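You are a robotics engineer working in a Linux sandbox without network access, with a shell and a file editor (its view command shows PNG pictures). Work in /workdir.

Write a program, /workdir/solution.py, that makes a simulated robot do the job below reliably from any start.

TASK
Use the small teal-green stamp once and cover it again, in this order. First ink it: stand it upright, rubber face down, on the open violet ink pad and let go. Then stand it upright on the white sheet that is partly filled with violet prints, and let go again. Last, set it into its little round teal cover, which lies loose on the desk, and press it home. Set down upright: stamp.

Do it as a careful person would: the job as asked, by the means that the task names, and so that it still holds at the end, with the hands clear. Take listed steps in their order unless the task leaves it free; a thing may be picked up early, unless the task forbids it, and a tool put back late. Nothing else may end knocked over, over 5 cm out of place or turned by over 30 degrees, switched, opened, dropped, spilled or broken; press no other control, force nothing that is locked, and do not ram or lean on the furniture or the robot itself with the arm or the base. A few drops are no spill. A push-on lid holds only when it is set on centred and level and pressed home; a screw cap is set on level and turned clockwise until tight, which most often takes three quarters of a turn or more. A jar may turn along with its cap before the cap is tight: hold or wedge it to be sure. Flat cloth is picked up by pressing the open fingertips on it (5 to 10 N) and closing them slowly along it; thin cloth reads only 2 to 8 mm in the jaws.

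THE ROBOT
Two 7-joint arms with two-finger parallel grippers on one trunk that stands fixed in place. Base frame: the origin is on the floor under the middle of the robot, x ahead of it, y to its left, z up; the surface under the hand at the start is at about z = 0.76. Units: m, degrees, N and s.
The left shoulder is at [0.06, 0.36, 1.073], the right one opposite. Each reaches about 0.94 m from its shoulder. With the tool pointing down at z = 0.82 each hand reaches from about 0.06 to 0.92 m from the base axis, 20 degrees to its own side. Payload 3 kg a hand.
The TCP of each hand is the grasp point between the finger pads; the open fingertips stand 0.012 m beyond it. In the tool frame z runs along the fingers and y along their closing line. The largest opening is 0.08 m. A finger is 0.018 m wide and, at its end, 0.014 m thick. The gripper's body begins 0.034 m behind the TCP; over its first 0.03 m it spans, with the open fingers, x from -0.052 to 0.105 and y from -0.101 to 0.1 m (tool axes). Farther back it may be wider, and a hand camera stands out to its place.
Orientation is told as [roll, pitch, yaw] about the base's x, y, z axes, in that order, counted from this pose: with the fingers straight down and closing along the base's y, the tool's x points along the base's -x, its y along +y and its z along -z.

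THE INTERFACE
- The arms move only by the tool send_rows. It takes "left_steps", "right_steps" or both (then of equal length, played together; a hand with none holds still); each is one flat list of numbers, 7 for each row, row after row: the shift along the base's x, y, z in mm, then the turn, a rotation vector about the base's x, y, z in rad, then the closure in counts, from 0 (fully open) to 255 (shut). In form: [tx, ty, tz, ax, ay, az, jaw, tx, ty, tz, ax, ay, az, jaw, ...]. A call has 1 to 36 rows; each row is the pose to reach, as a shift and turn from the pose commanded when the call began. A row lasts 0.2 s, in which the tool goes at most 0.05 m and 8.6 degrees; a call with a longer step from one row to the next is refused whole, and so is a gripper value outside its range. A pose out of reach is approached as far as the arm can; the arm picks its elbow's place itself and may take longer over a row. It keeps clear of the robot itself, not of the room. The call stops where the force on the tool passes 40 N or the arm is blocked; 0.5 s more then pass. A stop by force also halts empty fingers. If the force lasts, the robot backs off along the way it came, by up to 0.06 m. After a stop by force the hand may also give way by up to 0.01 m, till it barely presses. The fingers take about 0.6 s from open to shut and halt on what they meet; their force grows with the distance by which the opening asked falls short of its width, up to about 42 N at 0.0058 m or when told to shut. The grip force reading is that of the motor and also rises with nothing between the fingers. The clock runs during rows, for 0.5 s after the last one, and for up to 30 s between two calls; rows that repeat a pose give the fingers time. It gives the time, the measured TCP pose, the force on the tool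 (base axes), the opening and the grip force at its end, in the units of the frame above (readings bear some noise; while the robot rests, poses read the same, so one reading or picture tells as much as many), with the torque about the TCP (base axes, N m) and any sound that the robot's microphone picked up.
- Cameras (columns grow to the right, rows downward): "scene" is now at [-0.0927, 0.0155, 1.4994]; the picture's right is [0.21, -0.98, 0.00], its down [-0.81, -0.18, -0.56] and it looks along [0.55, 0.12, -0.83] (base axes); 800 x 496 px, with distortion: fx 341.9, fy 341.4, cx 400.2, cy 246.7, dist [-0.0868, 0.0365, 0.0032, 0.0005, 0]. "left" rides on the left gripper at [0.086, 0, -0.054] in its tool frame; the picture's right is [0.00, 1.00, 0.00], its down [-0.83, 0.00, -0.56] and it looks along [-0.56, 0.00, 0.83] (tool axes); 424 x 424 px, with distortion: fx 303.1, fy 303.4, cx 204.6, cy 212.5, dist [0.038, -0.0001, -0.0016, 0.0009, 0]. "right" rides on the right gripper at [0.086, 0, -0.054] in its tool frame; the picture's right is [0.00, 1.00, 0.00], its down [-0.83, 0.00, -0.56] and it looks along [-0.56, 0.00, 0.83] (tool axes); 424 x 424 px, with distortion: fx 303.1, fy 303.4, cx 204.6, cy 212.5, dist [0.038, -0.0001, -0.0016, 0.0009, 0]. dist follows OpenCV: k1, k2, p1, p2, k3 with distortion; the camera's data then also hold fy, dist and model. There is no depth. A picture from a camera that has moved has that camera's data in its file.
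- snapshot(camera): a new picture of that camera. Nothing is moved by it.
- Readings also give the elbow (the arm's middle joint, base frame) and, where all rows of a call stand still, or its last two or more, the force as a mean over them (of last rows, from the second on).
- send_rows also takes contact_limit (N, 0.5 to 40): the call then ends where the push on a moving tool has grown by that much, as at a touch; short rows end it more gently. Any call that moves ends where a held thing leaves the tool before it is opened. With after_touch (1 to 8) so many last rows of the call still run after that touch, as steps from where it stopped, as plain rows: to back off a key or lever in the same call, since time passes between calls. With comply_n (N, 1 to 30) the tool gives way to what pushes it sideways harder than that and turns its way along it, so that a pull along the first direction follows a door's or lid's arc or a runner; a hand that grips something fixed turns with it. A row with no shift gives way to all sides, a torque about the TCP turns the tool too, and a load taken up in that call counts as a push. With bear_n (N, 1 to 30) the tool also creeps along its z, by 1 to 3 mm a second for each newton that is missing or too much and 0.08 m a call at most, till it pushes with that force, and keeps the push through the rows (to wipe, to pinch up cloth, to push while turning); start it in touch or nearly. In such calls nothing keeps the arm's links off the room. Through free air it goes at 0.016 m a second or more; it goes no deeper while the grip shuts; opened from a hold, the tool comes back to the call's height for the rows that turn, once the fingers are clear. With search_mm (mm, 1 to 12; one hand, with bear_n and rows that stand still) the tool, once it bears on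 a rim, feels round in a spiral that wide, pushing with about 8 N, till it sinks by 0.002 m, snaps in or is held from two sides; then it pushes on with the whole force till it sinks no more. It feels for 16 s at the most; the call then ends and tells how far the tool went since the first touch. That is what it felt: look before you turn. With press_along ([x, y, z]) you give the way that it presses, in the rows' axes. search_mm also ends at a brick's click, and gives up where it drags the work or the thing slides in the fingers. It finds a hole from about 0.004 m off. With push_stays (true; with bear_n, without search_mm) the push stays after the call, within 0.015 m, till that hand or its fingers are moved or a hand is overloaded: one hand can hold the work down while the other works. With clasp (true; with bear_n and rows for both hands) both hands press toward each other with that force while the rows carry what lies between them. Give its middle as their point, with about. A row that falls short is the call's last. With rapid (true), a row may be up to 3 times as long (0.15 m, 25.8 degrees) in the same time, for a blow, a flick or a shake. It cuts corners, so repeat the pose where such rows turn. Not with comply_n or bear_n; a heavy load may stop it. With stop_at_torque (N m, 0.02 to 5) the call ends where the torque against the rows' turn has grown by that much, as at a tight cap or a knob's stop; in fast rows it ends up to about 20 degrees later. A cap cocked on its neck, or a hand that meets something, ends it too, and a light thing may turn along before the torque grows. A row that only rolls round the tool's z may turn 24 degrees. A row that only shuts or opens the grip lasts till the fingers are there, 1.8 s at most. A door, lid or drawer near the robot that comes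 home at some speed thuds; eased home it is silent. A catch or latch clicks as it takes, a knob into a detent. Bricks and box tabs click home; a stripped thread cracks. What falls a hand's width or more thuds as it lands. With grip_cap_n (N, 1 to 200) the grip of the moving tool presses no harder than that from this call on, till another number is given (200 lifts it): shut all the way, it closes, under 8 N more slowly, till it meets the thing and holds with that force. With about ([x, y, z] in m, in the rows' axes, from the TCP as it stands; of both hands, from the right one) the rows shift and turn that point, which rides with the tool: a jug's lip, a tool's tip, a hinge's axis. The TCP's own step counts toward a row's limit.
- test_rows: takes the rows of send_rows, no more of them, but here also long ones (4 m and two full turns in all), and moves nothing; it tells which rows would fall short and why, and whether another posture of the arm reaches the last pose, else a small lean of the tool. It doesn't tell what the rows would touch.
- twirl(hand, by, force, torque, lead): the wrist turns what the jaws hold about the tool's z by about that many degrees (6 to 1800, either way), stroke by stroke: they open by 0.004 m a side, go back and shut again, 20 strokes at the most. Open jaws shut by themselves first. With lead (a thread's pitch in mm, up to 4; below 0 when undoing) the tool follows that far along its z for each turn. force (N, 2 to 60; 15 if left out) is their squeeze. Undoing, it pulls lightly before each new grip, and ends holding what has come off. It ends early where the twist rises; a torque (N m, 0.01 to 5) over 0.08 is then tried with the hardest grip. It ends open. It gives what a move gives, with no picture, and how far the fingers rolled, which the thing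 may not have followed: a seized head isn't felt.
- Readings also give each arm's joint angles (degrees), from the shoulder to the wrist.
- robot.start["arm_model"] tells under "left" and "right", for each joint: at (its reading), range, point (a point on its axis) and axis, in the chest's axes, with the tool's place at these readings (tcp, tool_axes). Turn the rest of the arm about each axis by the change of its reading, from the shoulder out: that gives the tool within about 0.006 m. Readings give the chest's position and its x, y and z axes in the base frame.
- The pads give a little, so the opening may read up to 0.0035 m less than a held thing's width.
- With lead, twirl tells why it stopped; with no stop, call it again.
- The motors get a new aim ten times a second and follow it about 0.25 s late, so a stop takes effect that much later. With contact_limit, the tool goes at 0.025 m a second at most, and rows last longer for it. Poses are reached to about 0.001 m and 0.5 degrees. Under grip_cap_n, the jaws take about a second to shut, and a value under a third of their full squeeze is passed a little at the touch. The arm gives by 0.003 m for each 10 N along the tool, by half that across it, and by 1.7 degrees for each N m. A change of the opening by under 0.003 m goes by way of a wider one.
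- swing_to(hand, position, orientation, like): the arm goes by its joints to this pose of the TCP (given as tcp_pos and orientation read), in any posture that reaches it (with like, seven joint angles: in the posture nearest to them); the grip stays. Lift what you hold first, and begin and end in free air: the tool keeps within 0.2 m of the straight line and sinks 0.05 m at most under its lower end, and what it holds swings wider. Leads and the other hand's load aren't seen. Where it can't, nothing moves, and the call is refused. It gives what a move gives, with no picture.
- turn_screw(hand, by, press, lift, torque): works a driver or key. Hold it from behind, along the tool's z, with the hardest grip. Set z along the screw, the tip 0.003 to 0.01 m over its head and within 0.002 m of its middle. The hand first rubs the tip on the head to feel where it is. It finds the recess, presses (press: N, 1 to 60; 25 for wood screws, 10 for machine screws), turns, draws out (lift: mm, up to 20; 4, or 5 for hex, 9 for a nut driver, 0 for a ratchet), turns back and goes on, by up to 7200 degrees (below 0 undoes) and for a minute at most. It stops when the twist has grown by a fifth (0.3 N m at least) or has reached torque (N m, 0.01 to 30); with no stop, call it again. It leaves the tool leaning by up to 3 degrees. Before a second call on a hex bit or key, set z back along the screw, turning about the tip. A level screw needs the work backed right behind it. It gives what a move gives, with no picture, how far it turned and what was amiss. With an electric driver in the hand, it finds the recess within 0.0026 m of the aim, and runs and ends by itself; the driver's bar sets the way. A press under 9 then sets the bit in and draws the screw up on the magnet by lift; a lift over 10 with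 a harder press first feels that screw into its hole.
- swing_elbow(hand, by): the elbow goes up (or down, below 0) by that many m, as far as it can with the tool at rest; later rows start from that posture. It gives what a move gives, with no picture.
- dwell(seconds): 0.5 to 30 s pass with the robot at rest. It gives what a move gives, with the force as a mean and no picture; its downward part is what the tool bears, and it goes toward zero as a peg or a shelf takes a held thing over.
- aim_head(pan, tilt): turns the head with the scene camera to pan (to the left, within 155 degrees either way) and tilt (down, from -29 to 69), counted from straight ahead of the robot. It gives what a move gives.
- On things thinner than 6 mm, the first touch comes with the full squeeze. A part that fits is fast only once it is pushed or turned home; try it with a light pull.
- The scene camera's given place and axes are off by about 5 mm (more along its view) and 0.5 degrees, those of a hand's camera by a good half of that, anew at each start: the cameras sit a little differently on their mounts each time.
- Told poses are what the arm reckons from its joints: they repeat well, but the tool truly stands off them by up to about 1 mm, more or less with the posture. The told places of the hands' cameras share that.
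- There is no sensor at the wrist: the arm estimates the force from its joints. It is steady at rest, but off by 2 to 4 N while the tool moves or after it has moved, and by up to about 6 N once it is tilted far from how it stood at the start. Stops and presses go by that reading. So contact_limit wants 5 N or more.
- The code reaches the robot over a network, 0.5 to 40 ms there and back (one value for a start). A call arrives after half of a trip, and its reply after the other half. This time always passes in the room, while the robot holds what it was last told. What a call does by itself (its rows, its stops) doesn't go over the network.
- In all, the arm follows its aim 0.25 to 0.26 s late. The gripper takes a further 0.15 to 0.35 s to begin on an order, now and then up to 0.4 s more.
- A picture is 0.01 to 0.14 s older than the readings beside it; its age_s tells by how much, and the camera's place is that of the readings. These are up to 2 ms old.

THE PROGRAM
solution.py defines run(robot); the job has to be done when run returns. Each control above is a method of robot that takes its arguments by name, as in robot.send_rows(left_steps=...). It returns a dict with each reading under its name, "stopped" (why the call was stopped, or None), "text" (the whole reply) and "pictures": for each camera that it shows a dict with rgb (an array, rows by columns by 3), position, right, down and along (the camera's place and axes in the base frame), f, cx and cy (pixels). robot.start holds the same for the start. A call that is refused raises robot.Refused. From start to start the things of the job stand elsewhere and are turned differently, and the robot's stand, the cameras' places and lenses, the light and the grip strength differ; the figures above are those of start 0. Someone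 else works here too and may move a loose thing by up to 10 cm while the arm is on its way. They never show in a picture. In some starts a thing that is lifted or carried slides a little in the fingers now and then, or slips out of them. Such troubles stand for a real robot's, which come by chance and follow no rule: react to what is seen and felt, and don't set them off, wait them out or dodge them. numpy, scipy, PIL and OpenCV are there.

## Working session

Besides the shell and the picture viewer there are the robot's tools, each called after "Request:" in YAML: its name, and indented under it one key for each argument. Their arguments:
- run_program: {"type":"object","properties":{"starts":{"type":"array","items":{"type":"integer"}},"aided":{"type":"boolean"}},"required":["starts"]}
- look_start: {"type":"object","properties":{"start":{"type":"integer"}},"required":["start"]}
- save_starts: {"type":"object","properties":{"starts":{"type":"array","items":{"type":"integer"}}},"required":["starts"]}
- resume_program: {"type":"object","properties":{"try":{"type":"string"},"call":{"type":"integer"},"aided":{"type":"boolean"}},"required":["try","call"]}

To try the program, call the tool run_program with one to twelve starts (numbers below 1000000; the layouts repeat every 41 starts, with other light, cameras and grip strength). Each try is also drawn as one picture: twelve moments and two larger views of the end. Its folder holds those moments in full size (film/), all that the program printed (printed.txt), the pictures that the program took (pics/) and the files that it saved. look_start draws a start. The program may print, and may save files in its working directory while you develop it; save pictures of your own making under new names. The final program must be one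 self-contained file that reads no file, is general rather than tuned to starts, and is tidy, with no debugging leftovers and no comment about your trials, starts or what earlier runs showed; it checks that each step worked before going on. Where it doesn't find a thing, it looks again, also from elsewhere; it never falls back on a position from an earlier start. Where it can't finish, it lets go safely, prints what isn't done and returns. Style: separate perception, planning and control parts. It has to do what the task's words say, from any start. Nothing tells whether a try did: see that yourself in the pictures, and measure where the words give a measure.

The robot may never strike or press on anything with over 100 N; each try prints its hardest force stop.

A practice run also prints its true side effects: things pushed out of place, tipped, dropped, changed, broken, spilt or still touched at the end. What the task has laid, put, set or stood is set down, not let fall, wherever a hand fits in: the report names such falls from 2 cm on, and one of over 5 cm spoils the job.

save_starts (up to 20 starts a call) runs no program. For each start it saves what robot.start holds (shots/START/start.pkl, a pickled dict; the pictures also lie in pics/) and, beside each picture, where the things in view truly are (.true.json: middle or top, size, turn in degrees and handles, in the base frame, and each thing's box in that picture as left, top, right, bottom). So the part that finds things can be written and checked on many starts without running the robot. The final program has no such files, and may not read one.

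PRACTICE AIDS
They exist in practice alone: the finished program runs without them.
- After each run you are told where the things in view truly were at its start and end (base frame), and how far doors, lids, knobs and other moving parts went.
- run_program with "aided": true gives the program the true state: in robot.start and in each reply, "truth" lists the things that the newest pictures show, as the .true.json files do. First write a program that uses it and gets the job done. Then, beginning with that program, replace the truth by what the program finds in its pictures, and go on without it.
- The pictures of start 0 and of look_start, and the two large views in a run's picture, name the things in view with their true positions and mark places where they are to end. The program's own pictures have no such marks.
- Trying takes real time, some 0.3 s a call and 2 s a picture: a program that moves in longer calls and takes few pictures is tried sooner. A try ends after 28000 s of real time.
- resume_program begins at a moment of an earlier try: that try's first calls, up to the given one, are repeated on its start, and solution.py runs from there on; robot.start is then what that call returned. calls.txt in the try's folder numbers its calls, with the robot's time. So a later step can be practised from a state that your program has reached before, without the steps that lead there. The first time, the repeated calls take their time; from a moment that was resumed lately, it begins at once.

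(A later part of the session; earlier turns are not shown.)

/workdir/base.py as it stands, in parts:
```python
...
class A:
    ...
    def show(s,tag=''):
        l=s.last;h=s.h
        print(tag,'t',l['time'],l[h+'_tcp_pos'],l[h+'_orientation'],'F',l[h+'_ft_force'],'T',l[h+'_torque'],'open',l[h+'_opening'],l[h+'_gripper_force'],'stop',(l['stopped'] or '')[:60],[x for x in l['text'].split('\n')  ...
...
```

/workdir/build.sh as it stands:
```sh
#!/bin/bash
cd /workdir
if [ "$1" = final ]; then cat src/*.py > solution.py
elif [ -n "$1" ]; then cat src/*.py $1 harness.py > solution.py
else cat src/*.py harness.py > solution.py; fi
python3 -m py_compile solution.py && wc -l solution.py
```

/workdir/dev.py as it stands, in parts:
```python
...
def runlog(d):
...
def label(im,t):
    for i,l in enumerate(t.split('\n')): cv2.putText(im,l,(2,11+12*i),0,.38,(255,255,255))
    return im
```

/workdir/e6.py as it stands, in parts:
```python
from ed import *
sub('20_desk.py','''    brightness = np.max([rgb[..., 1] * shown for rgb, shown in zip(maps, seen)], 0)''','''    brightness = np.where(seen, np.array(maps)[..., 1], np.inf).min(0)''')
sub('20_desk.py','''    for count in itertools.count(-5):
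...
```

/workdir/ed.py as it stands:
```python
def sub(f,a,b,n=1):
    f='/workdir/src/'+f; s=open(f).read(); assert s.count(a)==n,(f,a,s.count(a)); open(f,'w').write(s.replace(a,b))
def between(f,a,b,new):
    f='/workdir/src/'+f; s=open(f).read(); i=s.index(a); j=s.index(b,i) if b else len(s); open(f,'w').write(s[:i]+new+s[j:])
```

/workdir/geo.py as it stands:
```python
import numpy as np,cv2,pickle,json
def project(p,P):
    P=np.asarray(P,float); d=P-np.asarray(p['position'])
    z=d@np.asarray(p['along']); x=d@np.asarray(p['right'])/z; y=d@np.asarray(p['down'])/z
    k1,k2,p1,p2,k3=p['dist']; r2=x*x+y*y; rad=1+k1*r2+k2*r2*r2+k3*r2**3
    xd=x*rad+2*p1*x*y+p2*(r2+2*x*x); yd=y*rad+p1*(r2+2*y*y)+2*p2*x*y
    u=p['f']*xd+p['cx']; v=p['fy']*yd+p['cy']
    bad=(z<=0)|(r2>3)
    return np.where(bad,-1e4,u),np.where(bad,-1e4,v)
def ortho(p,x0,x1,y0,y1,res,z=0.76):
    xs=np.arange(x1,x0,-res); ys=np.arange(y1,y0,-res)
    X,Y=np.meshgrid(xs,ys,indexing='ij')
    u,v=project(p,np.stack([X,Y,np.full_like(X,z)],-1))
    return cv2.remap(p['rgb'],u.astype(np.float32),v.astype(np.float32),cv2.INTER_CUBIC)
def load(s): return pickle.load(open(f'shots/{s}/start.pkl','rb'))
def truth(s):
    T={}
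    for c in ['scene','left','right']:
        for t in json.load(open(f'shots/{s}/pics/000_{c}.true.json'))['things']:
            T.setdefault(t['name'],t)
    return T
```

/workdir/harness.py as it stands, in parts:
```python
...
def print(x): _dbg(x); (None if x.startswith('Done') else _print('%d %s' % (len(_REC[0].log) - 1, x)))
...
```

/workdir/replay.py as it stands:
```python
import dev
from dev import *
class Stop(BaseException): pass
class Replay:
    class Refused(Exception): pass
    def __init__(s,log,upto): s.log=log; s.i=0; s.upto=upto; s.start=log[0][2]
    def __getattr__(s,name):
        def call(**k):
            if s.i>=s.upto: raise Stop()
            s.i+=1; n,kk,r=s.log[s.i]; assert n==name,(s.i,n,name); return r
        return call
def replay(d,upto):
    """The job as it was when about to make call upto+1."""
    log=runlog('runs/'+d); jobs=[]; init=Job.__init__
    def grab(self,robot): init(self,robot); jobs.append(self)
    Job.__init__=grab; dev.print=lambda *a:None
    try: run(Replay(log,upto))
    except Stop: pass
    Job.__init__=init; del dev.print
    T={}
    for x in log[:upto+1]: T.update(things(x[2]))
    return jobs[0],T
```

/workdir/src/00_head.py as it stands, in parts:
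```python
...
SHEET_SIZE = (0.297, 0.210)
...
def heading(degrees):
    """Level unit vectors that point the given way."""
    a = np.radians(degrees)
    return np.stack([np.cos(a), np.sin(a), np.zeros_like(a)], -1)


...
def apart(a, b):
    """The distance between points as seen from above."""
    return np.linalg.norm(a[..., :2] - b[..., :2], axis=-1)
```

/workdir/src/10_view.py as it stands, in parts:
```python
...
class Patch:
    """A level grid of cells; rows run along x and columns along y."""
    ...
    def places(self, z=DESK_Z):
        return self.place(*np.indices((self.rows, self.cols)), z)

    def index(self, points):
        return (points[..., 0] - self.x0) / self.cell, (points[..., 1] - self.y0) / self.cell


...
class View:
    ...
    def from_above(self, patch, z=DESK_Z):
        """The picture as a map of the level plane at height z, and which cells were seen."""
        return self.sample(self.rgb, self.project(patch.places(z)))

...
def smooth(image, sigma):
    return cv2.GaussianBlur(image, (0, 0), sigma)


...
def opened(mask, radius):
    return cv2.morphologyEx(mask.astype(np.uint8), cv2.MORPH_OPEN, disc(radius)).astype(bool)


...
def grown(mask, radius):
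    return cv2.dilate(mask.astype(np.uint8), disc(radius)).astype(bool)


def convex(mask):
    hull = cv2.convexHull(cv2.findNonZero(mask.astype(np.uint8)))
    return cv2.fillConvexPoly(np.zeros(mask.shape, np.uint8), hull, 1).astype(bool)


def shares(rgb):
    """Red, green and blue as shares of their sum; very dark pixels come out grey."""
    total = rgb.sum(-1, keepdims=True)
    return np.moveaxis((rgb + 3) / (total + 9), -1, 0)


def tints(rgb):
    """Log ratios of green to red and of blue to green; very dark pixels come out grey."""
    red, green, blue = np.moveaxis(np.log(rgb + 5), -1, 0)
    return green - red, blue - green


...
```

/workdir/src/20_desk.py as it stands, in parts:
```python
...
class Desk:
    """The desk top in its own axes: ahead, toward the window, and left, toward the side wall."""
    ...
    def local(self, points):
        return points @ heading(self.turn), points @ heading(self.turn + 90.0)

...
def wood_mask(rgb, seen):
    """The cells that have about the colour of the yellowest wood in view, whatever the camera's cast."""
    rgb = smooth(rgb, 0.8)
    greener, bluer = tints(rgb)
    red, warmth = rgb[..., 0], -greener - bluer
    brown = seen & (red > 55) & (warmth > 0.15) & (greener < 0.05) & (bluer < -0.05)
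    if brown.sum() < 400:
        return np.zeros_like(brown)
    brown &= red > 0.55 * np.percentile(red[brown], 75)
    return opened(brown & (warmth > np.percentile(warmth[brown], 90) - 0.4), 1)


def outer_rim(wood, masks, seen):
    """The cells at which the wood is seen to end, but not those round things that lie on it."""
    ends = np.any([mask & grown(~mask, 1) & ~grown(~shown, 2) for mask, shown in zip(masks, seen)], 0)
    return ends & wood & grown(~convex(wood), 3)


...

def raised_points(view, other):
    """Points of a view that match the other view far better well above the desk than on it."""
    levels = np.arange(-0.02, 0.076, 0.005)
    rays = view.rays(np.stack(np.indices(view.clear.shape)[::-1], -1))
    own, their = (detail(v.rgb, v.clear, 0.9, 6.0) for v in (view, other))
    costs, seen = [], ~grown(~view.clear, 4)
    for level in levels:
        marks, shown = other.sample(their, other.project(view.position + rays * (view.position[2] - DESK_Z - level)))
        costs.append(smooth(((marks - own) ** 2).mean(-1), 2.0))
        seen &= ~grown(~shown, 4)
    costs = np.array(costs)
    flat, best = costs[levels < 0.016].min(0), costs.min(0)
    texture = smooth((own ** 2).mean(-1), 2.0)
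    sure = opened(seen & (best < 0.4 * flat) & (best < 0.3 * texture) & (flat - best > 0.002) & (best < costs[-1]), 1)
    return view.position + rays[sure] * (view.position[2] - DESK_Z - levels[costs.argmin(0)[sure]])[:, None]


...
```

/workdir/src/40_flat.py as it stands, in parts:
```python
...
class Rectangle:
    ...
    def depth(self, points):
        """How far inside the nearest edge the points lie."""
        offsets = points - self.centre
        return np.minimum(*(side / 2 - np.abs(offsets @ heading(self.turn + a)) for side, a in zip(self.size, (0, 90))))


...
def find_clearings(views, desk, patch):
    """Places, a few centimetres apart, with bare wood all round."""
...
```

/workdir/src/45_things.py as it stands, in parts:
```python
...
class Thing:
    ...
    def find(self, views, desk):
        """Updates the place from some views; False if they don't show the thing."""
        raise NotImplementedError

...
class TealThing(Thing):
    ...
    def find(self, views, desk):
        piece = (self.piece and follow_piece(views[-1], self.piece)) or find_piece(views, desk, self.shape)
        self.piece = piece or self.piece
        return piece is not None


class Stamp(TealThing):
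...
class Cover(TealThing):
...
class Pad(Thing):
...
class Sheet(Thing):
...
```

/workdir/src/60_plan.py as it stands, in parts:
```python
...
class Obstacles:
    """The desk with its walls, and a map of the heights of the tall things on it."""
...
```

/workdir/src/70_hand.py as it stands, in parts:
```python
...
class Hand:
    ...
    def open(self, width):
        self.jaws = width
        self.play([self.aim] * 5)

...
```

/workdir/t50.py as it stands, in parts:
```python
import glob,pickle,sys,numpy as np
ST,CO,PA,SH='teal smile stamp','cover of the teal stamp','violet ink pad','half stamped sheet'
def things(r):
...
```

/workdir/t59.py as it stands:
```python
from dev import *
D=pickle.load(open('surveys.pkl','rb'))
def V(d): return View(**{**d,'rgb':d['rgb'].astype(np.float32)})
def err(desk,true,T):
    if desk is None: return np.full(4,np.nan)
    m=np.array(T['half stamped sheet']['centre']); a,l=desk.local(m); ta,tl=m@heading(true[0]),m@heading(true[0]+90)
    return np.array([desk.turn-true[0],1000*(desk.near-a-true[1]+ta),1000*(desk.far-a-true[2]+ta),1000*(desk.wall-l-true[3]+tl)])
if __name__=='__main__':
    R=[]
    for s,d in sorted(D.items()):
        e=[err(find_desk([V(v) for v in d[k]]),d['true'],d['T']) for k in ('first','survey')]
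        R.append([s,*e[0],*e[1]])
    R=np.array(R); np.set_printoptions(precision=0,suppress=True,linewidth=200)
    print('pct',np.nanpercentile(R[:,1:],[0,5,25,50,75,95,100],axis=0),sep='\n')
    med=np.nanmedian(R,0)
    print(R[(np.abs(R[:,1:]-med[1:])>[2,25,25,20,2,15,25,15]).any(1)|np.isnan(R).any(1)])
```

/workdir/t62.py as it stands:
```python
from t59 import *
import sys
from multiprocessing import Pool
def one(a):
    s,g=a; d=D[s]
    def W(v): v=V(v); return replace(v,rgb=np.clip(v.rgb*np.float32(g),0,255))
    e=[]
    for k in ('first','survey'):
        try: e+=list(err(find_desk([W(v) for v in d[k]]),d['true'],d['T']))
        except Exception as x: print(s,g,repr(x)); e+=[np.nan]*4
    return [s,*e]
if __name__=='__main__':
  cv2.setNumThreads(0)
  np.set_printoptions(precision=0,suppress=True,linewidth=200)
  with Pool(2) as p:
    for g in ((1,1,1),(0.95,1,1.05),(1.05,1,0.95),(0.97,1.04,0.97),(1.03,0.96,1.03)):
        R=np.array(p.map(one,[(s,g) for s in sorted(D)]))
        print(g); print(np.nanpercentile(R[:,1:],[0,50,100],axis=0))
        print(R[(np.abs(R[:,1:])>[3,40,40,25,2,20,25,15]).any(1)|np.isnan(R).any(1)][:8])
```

View /workdir/v/desks.png

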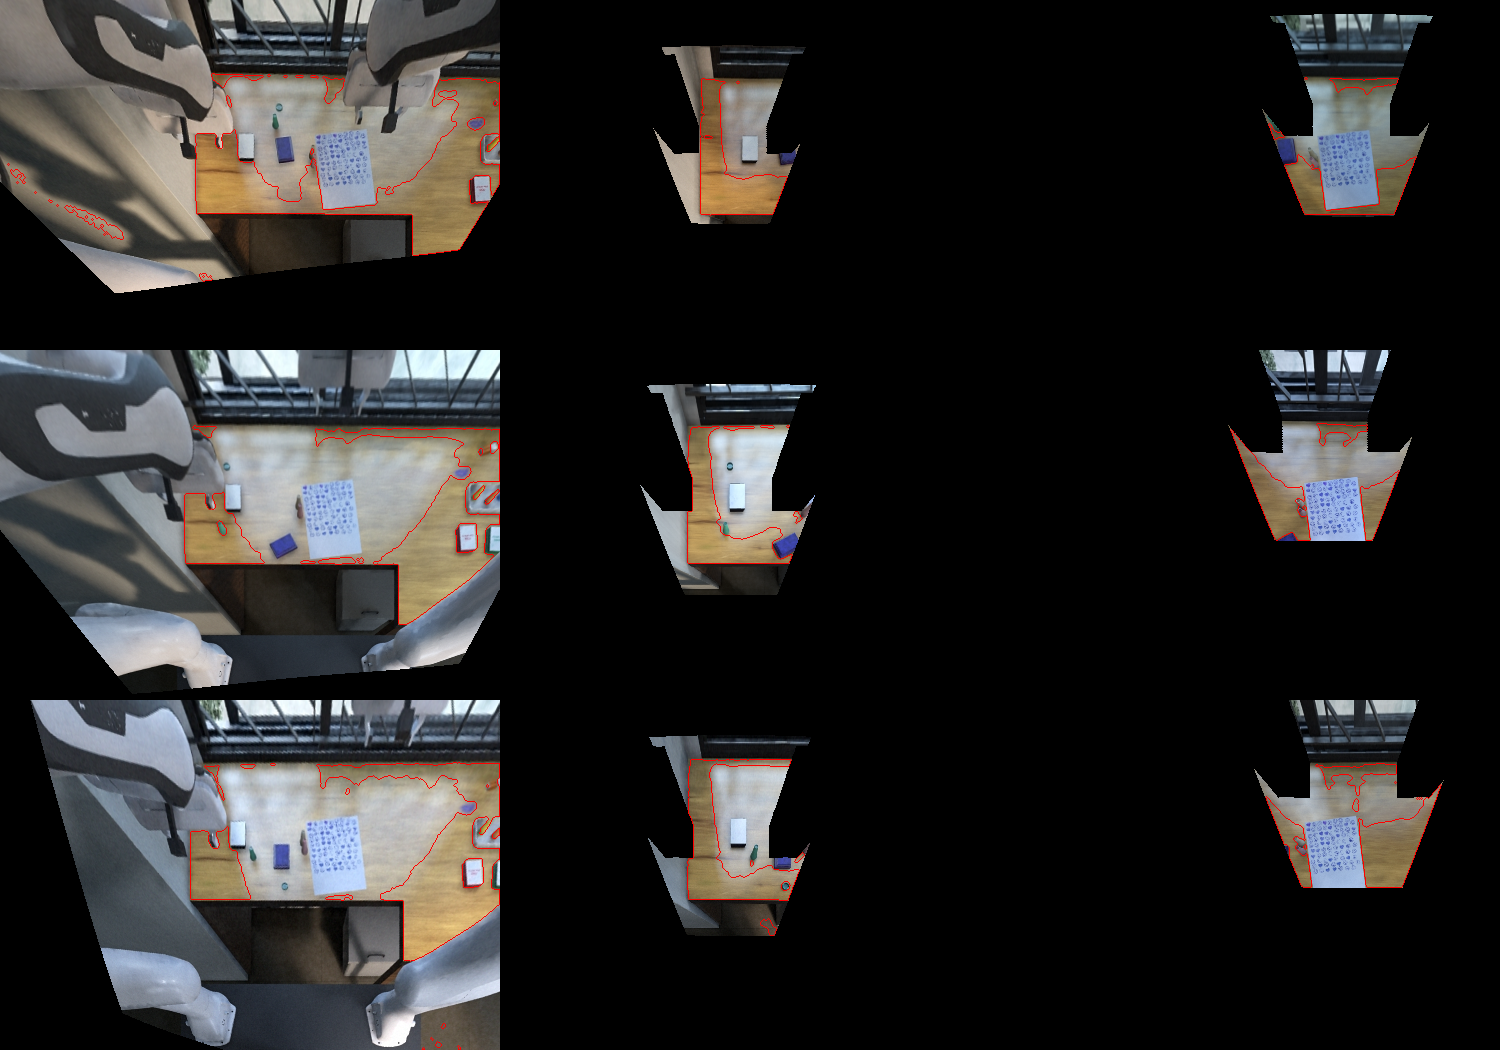

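```bash
cd /workdir && cat > t64.py <<'E'
from t59 import *
patch=Patch(-0.1,-0.8,350,500,0.004); pl=patch.places()
R={}
for s,d in sorted(D.items()):
    dk=Desk(*d['true']); a,l=dk.local(pl); a=a-dk.near; l=dk.wall-l
    for i,v in enumerate(d['first']+d['survey']):
        rgb,seen=V(v).from_above(patch); rgb=smooth(rgb,.8); g,b=tints(rgb); w=-g-b; red=rgb[...,0]
        brown=seen&(red>55)&(w>0.15)&(g<0.05)&(b<-0.05)
        if brown.sum()<400: R.setdefault(min(i,3),[]).append([s]+[np.nan]*6); continue
        r75=np.percentile(red[brown],75); br=brown&(red>0.55*r75); ref=np.percentile(w[br],97)
        top=lambda x,m:(np.sort(x[m])[-60] if m.sum()>60 else np.nan)
        wall=br&(l<-0.03); floor=brown&(a<-0.03)&(l>0)&(l<0.7); near=seen&(a>0.015)&(a<0.05)&(l>0.015)&(l<0.3); side=seen&(l>0.015)&(l<0.04)&(a>0.02)&(a<0.5)
        R.setdefault(min(i,3),[]).append([s,ref,top(w,wall)-ref,top(red,floor)/r75,top(w,near)-ref,top(w,side)-ref,np.median(red[side])/r75 if side.sum()>60 else np.nan])
np.set_printoptions(precision=2)
for k,v in R.items():
    v=np.array(v); print(k,len(v),np.isfinite(v).sum(0)); print(np.nanpercentile(v[:,1:],[0,2,50,98,100],axis=0).T)
E
python3 t64.py 2>&1 | grep -v Warn
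```

```text
  return fnb._ureduce(a,
0 133 [133 133   3  32 133 133 133]
[[ 0.44  0.51  0.63  0.79  0.87]
 [-0.61 -0.61 -0.52 -0.48 -0.48]
 [ 0.33  0.34  0.42  1.06  1.14]
 [-0.81 -0.71 -0.05  0.    0.04]
 [-0.8  -0.7  -0.02  0.02  0.05]
 [ 0.31  0.55  0.73  0.96  1.14]]
1 133 [133 129   2  10 122 129 129]
[[ 0.48  0.5   0.6   0.81  0.91]
 [-0.74 -0.74 -0.71 -0.67 -0.67]
 [ 0.34  0.36  0.48  0.9   0.95]
 [-0.15 -0.08 -0.03 -0.    0.  ]
 [-0.1  -0.09 -0.    0.01  0.01]
 [ 0.74  0.75  0.87  0.96  1.  ]]
2 133 [133 133   0   5   9   0   0]
[[ 0.5   0.52  0.66  0.83  0.92]
 [  nan   nan   nan   nan   nan]
 [ 0.33  0.33  0.43  0.57  0.57]
 [-0.07 -0.07 -0.04 -0.02 -0.02]
 [  nan   nan   nan   nan   nan]
 [  nan   nan   nan   nan   nan]]
3 665 [665 665   1  18 278 266 266]
[[ 0.47  0.52  0.63  0.81  0.93]
 [-0.76 -0.76 -0.76 -0.76 -0.76]
 [ 0.28  0.3   0.45  0.56  0.59]
 [-1.64 -0.1  -0.03 -0.    0.  ]
 [-0.23 -0.13 -0.02  0.01  0.02]
 [ 0.68  0.74  0.86  0.98  0.99]]
```

```bash
cd /workdir && python3 - <<'E'
from ed import *
sub('20_desk.py','''    brown = seen & (red > 55) & (warmth > 0.15) & (greener < 0.05) & (bluer < -0.05)
    if brown.sum() < 400:
        return np.zeros_like(brown)
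    brown &= red > 0.55 * np.percentile(red[brown], 75)
    return opened(brown & (warmth > np.percentile(warmth[brown], 90) - 0.4), 1)
''','''    brown = seen & (red > 55) & (warmth > 0.15) & (greener < 0.05) & (bluer < -0.05)
    if (brown & (warmth > 0.3)).sum() < 200:
        return np.zeros_like(brown)
    brown &= red > 0.6 * np.percentile(red[brown], 75)
    return opened(brown & (warmth > np.percentile(warmth[brown], 97) - 0.33), 1)
''')
s=open('src/10_view.py').read()
a=s.index('def shares('); b=s.index('def tints(')
open('src/10_view.py','w').write(s[:a]+s[b:])
E
sed -i 's/(1.03,0.96,1.03))/(1.03,0.96,1.03),(0.75,0.75,0.75),(1.25,1.25,1.25))/' t62.py; time python3 t62.py
```

```text
(1, 1, 1)
[[ -3. -27. -30. -13.  -1.  -3. -19. -10.]
 [ -0.   3. -10.  -1.   0.   5.  -5.  -4.]
 [  2.  27.   8.  15.   1.  20.  11.   7.]]
[[60. -0. 27. -1. 12.  1. 20.  2. -3.]]
(0.95, 1, 1.05)
[[ -2. -20. -29. -13.  -1.  -3. -19. -10.]
 [ -0.   3. -10.  -1.   0.   5.  -5.  -4.]
 [ 27. 137. 177.  18.   1.  20.  11.   7.]]
[[ 60.  -0.  27.  -1.  12.   1.  20.   2.  -3.]
 [122.  27. 137. 177.  -3.   0.  -1.  -7.   2.]]
(1.05, 1, 0.95)
[[ -3. -27. -34. -13.  -1.  -3. -19. -10.]
 [ -0.   3. -10.  -1.   0.   5.  -5.  -4.]
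 [  2.  27.   8.  15.   1.  20.  11.   7.]]
[[60. -0. 27. -1. 12.  1. 20.  2. -3.]]
(0.97, 1.04, 0.97)
[[ -3. -27. -30. -13.  -1.  -3. -19. -10.]
 [ -0.   3. -11.  -1.   0.   5.  -5.  -4.]
 [  2.  27.   8.  15.   1.  20.  11.   7.]]
[[60. -0. 27. -1. 12.  1. 20.  2. -3.]]
(1.03, 0.96, 1.03)
[[ -3. -27. -30. -13.  -1.  -3. -19. -10.]
 [ -0.   3. -10.  -1.   0.   5.  -5.  -4.]
 [  2.  27.   8.  15.   1.  20.  11.   7.]]
[[60. -0. 27. -1. 12.  1. 20.  1. -3.]]
(0.75, 0.75, 0.75)
[[ -3. -27. -30. -13.  -1.  -3. -19. -10.]
 [ -0.   3. -11.  -1.   0.   5.  -5.  -4.]
 [  2.  27.   8.  15.   1.  20.  11.   7.]]
[[60. -0. 27. -1. 12.  1. 20.  2. -3.]]
(1.25, 1.25, 1.25)
[[ -2. -18. -30. -13.  -1.  -3. -19. -10.]
 [ -0.   3. -10.  -1.   0.   5.  -5.  -4.]
 [  2.  27.   8.  17.   1.  20.  11.   7.]]
[[60. -0. 27. -1. 12.  1. 20.  1. -3.]]
real	2m16.477s
user	3m46.697s
sys	0m37.763s
```

```bash
cd /workdir && python3 - <<'E'
from ed import *
s=open('src/20_desk.py').read()
a=s.index('def outer_rim('); b=s.index('def raised_points(')
new='''def edge_direction(points, cell):
    """The turn, below 90 degrees, at which points line up best along two axes."""
    def straightness(turn):
        counts = [np.histogram(points @ heading(turn + a), np.arange(-2, 2, cell))[0] for a in (0.0, 90.0)]
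        return (ndimage.gaussian_filter1d(np.array(counts, float), 1.0) ** 2).sum()

    return max(np.arange(0, 90, 0.25), key=straightness)


def sill_distance(ahead, dark, wood_end, cell):
    """Where the dark sill begins, which is past the wood's end if the window's glare has bleached it."""
    row = np.round((ahead - wood_end) / cell).astype(int)
    for count in range(-5, row.max()):
        if dark[row == count].sum() > 0.3 * (row == count).sum() > 0.03 / cell:
            return wood_end + (count - 0.5) * cell
    return wood_end


def find_desk(views, cell=0.004):
    """Fits the desk's three edges to the wood that the views show. Unseen wood only makes it smaller."""
    patch = Patch(-0.1, -0.8, int(1.4 / cell), int(2.0 / cell), cell)
    places = patch.places()
    wood, rim, dark, shown = np.zeros((4, patch.rows, patch.cols), bool)
    for view in views:
        rgb, seen = view.from_above(patch)
        mask = wood_mask(rgb, seen)
        if mask.any():
            wood |= mask
            rim |= mask & grown(~mask, 1) & ~grown(~seen, 2)
            dark |= seen & (rgb[..., 1] < 0.55 * np.median(rgb[..., 1][mask]))
            shown |= seen
    labels, _ = ndimage.label(opened(wood, 2))
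    wood = (labels > 0) & (np.bincount(labels.ravel())[labels] * cell ** 2 > 0.003)
    if wood.sum() * cell ** 2 < 0.03:
        return None
    turn = edge_direction(places[rim & wood & grown(dark | ~convex(wood), 3)], cell)       # not the sheet's rim
    turn = max(turn + np.array([-180.0, -90.0, 0.0, 90.0]), key=lambda t: np.percentile(places[wood] @ heading(t), 2))
    ahead, left = places @ heading(turn), places @ heading(turn + 90.0)

    def bound(values):
        """The highest value that a strip a few centimetres long still reaches."""
        return np.sort(values)[-min(len(values), int(0.06 / cell))]

    wall = bound(left[wood])
    strip = shown & (left > wall - 0.8) & (left < wall)
    far = sill_distance(ahead[strip], dark[strip], bound(ahead[wood & strip]), cell)
    return Desk(float(turn), -bound(-ahead[wood & (left > wall - 0.4)]), far, wall)


'''
open('src/20_desk.py','w').write(s[:a]+new+s[b:])
E
sed -i 's/(0.75,0.75,0.75),(1.25,1.25,1.25))/(0.9,1,1.1),(1.1,1,0.9))/' t62.py; time python3 t62.py
```

```text
(1, 1, 1)
[[ -1. -20. -33. -13.  -1.  -3. -19. -10.]
 [  0.   3. -10.  -1.   0.   5.  -5.  -4.]
 [  1.  29.   8.  19.   1.  20.  11.   7.]]
[[60.  0. 29.  3. 12.  1. 20.  2. -3.]]
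(0.95, 1, 1.05)
[[ -1. -20. -31. -14.  -1.  -3. -19. -10.]
 [  0.   3.  -9.  -1.   0.   5.  -5.  -4.]
 [  1.  29.   8.  16.   1.  20.  11.   7.]]
[[60.  0. 29.  3. 12.  1. 20.  2. -3.]]
(1.05, 1, 0.95)
[[ -1. -20. -34. -14.  -1.  -3. -19. -10.]
 [  0.   3. -10.  -1.   0.   5.  -5.  -4.]
 [  1.  29.   8.  19.   1.  20.  11.   7.]]
[[60.  0. 29.  3. 12.  1. 20.  2. -3.]]
(0.97, 1.04, 0.97)
[[ -1. -20. -31. -13.  -1.  -3. -19. -10.]
 [  0.   3. -10.  -1.   0.   5.  -5.  -4.]
 [  1.  29.   8.  19.   1.  20.  11.   7.]]
[[60.  0. 29.  3. 12.  1. 20.  2. -3.]]
(1.03, 0.96, 1.03)
[[ -1. -20. -33. -13.  -1.  -3. -19. -10.]
 [  0.   3. -10.  -1.   0.   5.  -5.  -4.]
 [  1.  29.   8.  16.   1.  20.  11.   7.]]
[[60.  0. 29.  3. 12.  1. 20.  1. -3.]]
(0.9, 1, 1.1)
[[ -1. -20. -31. -14.  -1.  -3. -19. -10.]
 [  0.   3. -10.  -2.   0.   5.  -5.  -4.]
 [  1.  29.   5.  15.   1.  20.  10.   7.]]
[[60.  0. 29.  3. 12.  1. 20.  2. -3.]]
(1.1, 1, 0.9)
[[  -1. -133.  -34.  -10.   -1.   -3.  -19.  -10.]
 [   0.    3.  -10.   -1.    0.    5.   -5.   -4.]
 [   1.   25.    9.   94.    1.   20.   11.    7.]]
[[  59.    0. -133.   -7.   94.    0.   11.   -7.   -6.]
 [  60.    0.   25.    3.   12.    1.   20.    2.   -3.]]
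real	2m29.102s
user	3m53.962s
sys	0m54.544s
```

```bash
cd /workdir && cat > t65.py <<'E'
from t59 import *
patch=Patch(-0.1,-0.8,350,500,0.004); pl=patch.places()
C={}
for s,d in sorted(D.items()):
    dk=Desk(*d['true']); a,l=dk.local(pl); a=a-dk.near; l=dk.wall-l
    m=np.array(d['T']['half stamped sheet']['centre']); sh=Rectangle(m,dk.turn+7,SHEET_SIZE).depth(pl)
    maps,seen=zip(*(V(v).from_above(patch) for v in d['survey']))
    px=np.vstack([m_[s_&(sh>0.01)&(a<0.11)] for m_,s_ in zip(maps,seen)]); C[s]=np.median(px,0)
pickle.dump(C,open('casts.pkl','wb'))
L=np.log(np.array(list(C.values())))
x=np.column_stack([L[:,0]-L[:,1],L[:,2]-L[:,1],L[:,1]])
print(x.mean(0),x.std(0),np.corrcoef(x.T),sep='\n'); print(np.percentile(x,[0,2,10,50,90,98,100],axis=0))
from scipy.spatial import ConvexHull
h=ConvexHull(x[:,:2]); print([(list(C)[i],x[i].round(2)) for i in h.vertices])
E
python3 t65.py
```

```text
[-0.13   0.177  5.082]
[0.039 0.034 0.119]
[[ 1.    -0.673  0.085]
 [-0.673  1.    -0.546]
 [ 0.085 -0.546  1.   ]]
[[-0.221  0.076  4.703]
 [-0.213  0.106  4.859]
 [-0.174  0.136  4.952]
 [-0.132  0.178  5.069]
 [-0.083  0.217  5.221]
 [-0.039  0.242  5.342]
 [-0.021  0.28   5.464]]
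[(83, array([-0.22,  0.24,  5.02], dtype=float32)), (146, array([-0.18,  0.16,  5.22], dtype=float32)), (20, array([-0.14,  0.08,  5.46], dtype=float32)), (18, array([-0.03,  0.09,  5.3 ], dtype=float32)), (30, array([-0.02,  0.1 ,  5.07], dtype=float32)), (4, array([-0.03,  0.16,  4.94], dtype=float32)), (36, array([-0.14,  0.28,  4.96], dtype=float32)), (63, array([-0.22,  0.25,  4.99], dtype=float32))]
```

```bash
cd /workdir && cat > t66.py <<'E'
from t59 import *
import sys
from multiprocessing import Pool
C=pickle.load(open('casts.pkl','rb'))
CASTS={'blue':(-0.25,0.28,4.85),'warm':(0.0,0.06,5.3),'green':(-0.22,0.13,5.2),'magenta':(-0.05,0.23,4.8)}
def gain(s,k):
    r,b,g=CASTS[k]; return np.float32(np.exp([g+r,g,g+b])/C[s])
def one(a):
    s,k=a; d=D[s]; T=d['T']; g=gain(s,k)
    vs=[replace(V(v),rgb=np.clip(v['rgb']*g,0,255)) for v in d['survey']]
    desk=find_desk(vs); out=[]
    if desk is None: return s,k,['nodesk']
    for th,n,tol in ((Sheet(),'half stamped sheet',0.11),(Pad(),'violet ink pad',0.012),(Cover(),'cover of the teal stamp',0.012),(Stamp(),'teal smile stamp',0.012)):
        if not th.find(vs,desk): out.append('no '+n)
        elif apart(th.place,np.array(T[n]['centre']))>tol: out.append('WRONG %s %.0f'%(n,1000*apart(th.place,np.array(T[n]['centre']))))
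    return s,k,out
if __name__=='__main__':
  cv2.setNumThreads(0)
  with Pool(2) as p:
    for s,k,o in p.imap(one,[(s,k) for s in sorted(D)[int(sys.argv[1])::int(sys.argv[2])] for k in CASTS]):
        if o: print(s,k,o,flush=True)
E
export OMP_NUM_THREADS=1 OPENBLAS_NUM_THREADS=1; time python3 t66.py 0 3
```

```text
18 blue ['no teal smile stamp']
78 blue ['no teal smile stamp']
78 warm ['no teal smile stamp']
78 green ['no teal smile stamp']
78 magenta ['no teal smile stamp']
118 blue ['no teal smile stamp']
118 green ['no teal smile stamp']
real	5m2.712s
user	9m40.732s
sys	0m13.519s
```

```bash
cd /workdir && cat > t67.py <<'E'
import glob,pickle,copy,sys,numpy as np
import dev
from dev import runlog,things
from replay import Replay,Stop
from multiprocessing import Pool
from t66 import C,CASTS,gain
G={'__name__':'old'}
exec(compile(''.join(open(f).read() for f in sorted(glob.glob('src_bak6/*.py'))),'old','exec'),G)
G['print']=lambda *a:None
S={}
def cast(v,k): return G['replace'](v,rgb=np.clip(v.rgb*gain(S['s'],k),0,255))
def shadow(cls):
    f=cls.find
    def g(self,views,desk):
        if S.get('busy'): return f(self,views,desk)
        before=copy.copy(self); r=f(self,views,desk); S['busy']=True
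        if S['rob'].i>22:
          for k in CASTS:
            o=copy.copy(before); r2=f(o,[cast(v,k) for v in views],desk); S['n']+=1
            if r2!=r: S['out'].append((S['rob'].i,k,type(self).__name__,r,r2))
            elif r and np.linalg.norm(o.place-self.place)>(0.0008 if cls is G['TealThing'] else 0.004): S['out'].append((S['rob'].i,k,type(self).__name__,(1000*(o.place-self.place)).round(1).tolist()))
        S['busy']=False; return r
    cls.find=g
for c in ('TealThing','LostStamp','Pad','Sheet'): shadow(G[c])
fh=G['find_held_stamp']
def held(view,grasped,tool):
    r=fh(view,grasped,tool)
    for k in CASTS:
        o=fh(cast(view,k),grasped,tool); S['n']+=1
        if (o is None)!=(r is None): S['out'].append((S['rob'].i,k,'held',r is not None,o is not None))
        elif r and np.linalg.norm(o.foot-r.foot)>0.001: S['out'].append((S['rob'].i,k,'held',(1000*(o.foot-r.foot)).round(1).tolist()))
    return r
G['find_held_stamp']=held
def one(d):
    log=runlog(d); rob=Replay(log,len(log)-1); S.update(s=int(d.split('start')[1]),rob=rob,out=[],n=0,busy=False)
    G['CARRY_HEIGHTS']=(0.031 if '/04'+'3' in d or '/045' in d else 0.028,0.062)
    try: G['run'](rob)
    except Stop: pass
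    return d,rob.i,len(log)-1,S['n'],S['out']
if __name__=='__main__':
    dev.cv2.setNumThreads(0)
    with Pool(2) as p:
        for r in p.imap(one,[d for a in sys.argv[1:] for d in sorted(glob.glob('runs/%s_*'%a))]): print(*r,flush=True)
E
export OMP_NUM_THREADS=1 OPENBLAS_NUM_THREADS=1; time python3 t67.py 043 045
```

```text
runs/043_start136 77 77 76 [(69, 'green', 'held', [-0.3, -0.4, 1.3])]
runs/043_start137 85 85 88 [(55, 'green', 'held', [0.3, -0.5, 1.4]), (58, 'warm', 'held', [-0.6, -0.4, 0.8])]
runs/043_start138 78 78 76 []
runs/043_start139 99 99 108 []
runs/043_start140 118 118 120 [(56, 'green', 'LostStamp', [-12.5, -6.4, 20.2]), (60, 'warm', 'LostStamp', True, False), (60, 'green', 'LostStamp', [-11.6, -3.0, 18.0])]
runs/043_start141 78 78 76 [(62, 'warm', 'Stamp', [-1.2, -1.2, 0.0]), (62, 'green', 'Stamp', [-1.1, -1.0, 0.0])]
runs/043_start142 77 77 76 []
runs/043_start143 77 77 76 []
runs/043_start144 108 108 120 []
runs/043_start145 78 78 76 []
runs/043_start146 84 84 92 [(49, 'warm', 'held', [0.1, 0.6, -1.1]), (62, 'magenta', 'Stamp', True, False), (67, 'blue', 'held', [0.9, -0.5, -0.8]), (70, 'blue', 'held', [-0.5, 0.4, 1.0]), (70, 'warm', 'held', [-0.7, 0.5, 1.0]), (70, 'magenta', 'held', [-0.7, 0.4, 1.0])]
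runs/043_start147 77 77 76 []
runs/045_start207 76 76 76 []
real	3m22.439s
user	6m6.837s
sys	0m5.044s
```

```bash
cd /workdir && cat > t68.py <<'E'
from t59 import *
G={'__name__':'old'}
exec(compile(''.join(open(f).read() for f in sorted(glob.glob('src_bak6/*.py'))),'old','exec'),G)
R=[]
for s,d in sorted(D.items()):
    vs=[V(v) for v in d['survey']]; desk=find_desk(vs); p=Obstacles(desk).patch
    a,b=G['find_clearings'](vs,desk,p),find_clearings(vs,desk,p)
    bad=0
    for n,t in d['T'].items():
        if 'sheet' not in n and 'teal smile' not in n and len(b): bad+=(apart(b,np.array(t['centre']))<0.035).sum()
    R.append([s,len(a),len(b),bad])
R=np.array(R); print(np.percentile(R[:,1:],[0,5,50,95,100],axis=0)); print(R[R[:,3]>0])
E
time python3 t68.py
```

```text
[[ 67.   92.    0. ]
 [106.  105.6   0. ]
 [145.  133.    0. ]
 [180.8 153.4   0. ]
 [215.  168.    0. ]]
[]
real	0m20.868s
user	0m17.806s
sys	0m4.096s
```

```bash
cd /workdir && ./build.sh && awk 'length>120' src/*.py; sed -n 30,100p src/20_desk.py
```

```text
2032 solution.py
        ahead, left = self.local(points)
        return (ahead > self.near + margin) & (ahead < self.far - margin) & (left < self.wall - margin)

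    def corners(self, width):
        return np.array([self.place(a, b) for a in (self.near, self.far) for b in (self.wall, self.wall - width)])


def wood_mask(rgb, seen):
    """The cells that have about the colour of the yellowest wood in view, whatever the camera's cast."""
    rgb = smooth(rgb, 0.8)
    greener, bluer = tints(rgb)
    red, warmth = rgb[..., 0], -greener - bluer
    brown = seen & (red > 55) & (warmth > 0.15) & (greener < 0.05) & (bluer < -0.05)
    if (brown & (warmth > 0.3)).sum() < 200:
        return np.zeros_like(brown)
    brown &= red > 0.6 * np.percentile(red[brown], 75)
    return opened(brown & (warmth > np.percentile(warmth[brown], 97) - 0.33), 1)


def edge_direction(points, cell):
    """The turn, below 90 degrees, at which points line up best along two axes."""
    def straightness(turn):
        counts = [np.histogram(points @ heading(turn + a), np.arange(-2, 2, cell))[0] for a in (0.0, 90.0)]
        return (ndimage.gaussian_filter1d(np.array(counts, float), 1.0) ** 2).sum()

    return max(np.arange(0, 90, 0.25), key=straightness)


def sill_distance(ahead, dark, wood_end, cell):
    """Where the dark sill begins, which is past the wood's end if the window's glare has bleached it."""
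    row = np.round((ahead - wood_end) / cell).astype(int)
    for count in range(-5, row.max()):
        if dark[row == count].sum() > 0.3 * (row == count).sum() > 0.03 / cell:
            return wood_end + (count - 0.5) * cell
    return wood_end


def find_desk(views, cell=0.004):
    """Fits the desk's three edges to the wood that the views show. Unseen wood only makes it smaller."""
    patch = Patch(-0.1, -0.8, int(1.4 / cell), int(2.0 / cell), cell)
    places = patch.places()
    wood, rim, dark, shown = np.zeros((4, patch.rows, patch.cols), bool)
    for view in views:
        rgb, seen = view.from_above(patch)
        mask = wood_mask(rgb, seen)
        if mask.any():
            wood |= mask
            rim |= mask & grown(~mask, 1) & ~grown(~seen, 2)
            dark |= seen & (rgb[..., 1] < 0.55 * np.median(rgb[..., 1][mask]))
            shown |= seen
    labels, _ = ndimage.label(opened(wood, 2))
    wood = (labels > 0) & (np.bincount(labels.ravel())[labels] * cell ** 2 > 0.003)
    if wood.sum() * cell ** 2 < 0.03:
        return None
    turn = edge_direction(places[rim & wood & grown(dark | ~convex(wood), 3)], cell)       # not the sheet's rim
    turn = max(turn + np.array([-180.0, -90.0, 0.0, 90.0]), key=lambda t: np.percentile(places[wood] @ heading(t), 2))
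    ahead, left = places @ heading(turn), places @ heading(turn + 90.0)

    def bound(values):
        """The highest value that a strip a few centimetres long still reaches."""
        return np.sort(values)[-min(len(values), int(0.06 / cell))]

    wall = bound(left[wood])
    strip = shown & (left > wall - 0.8) & (left < wall)
    far = sill_distance(ahead[strip], dark[strip], bound(ahead[wood & strip]), cell)
    return Desk(float(turn), -bound(-ahead[wood & (left > wall - 0.4)]), far, wall)


def raised_points(view, other):
    """Points of a view that match the other view far better well above the desk than on it."""
    levels = np.arange(-0.02, 0.076, 0.005)
```

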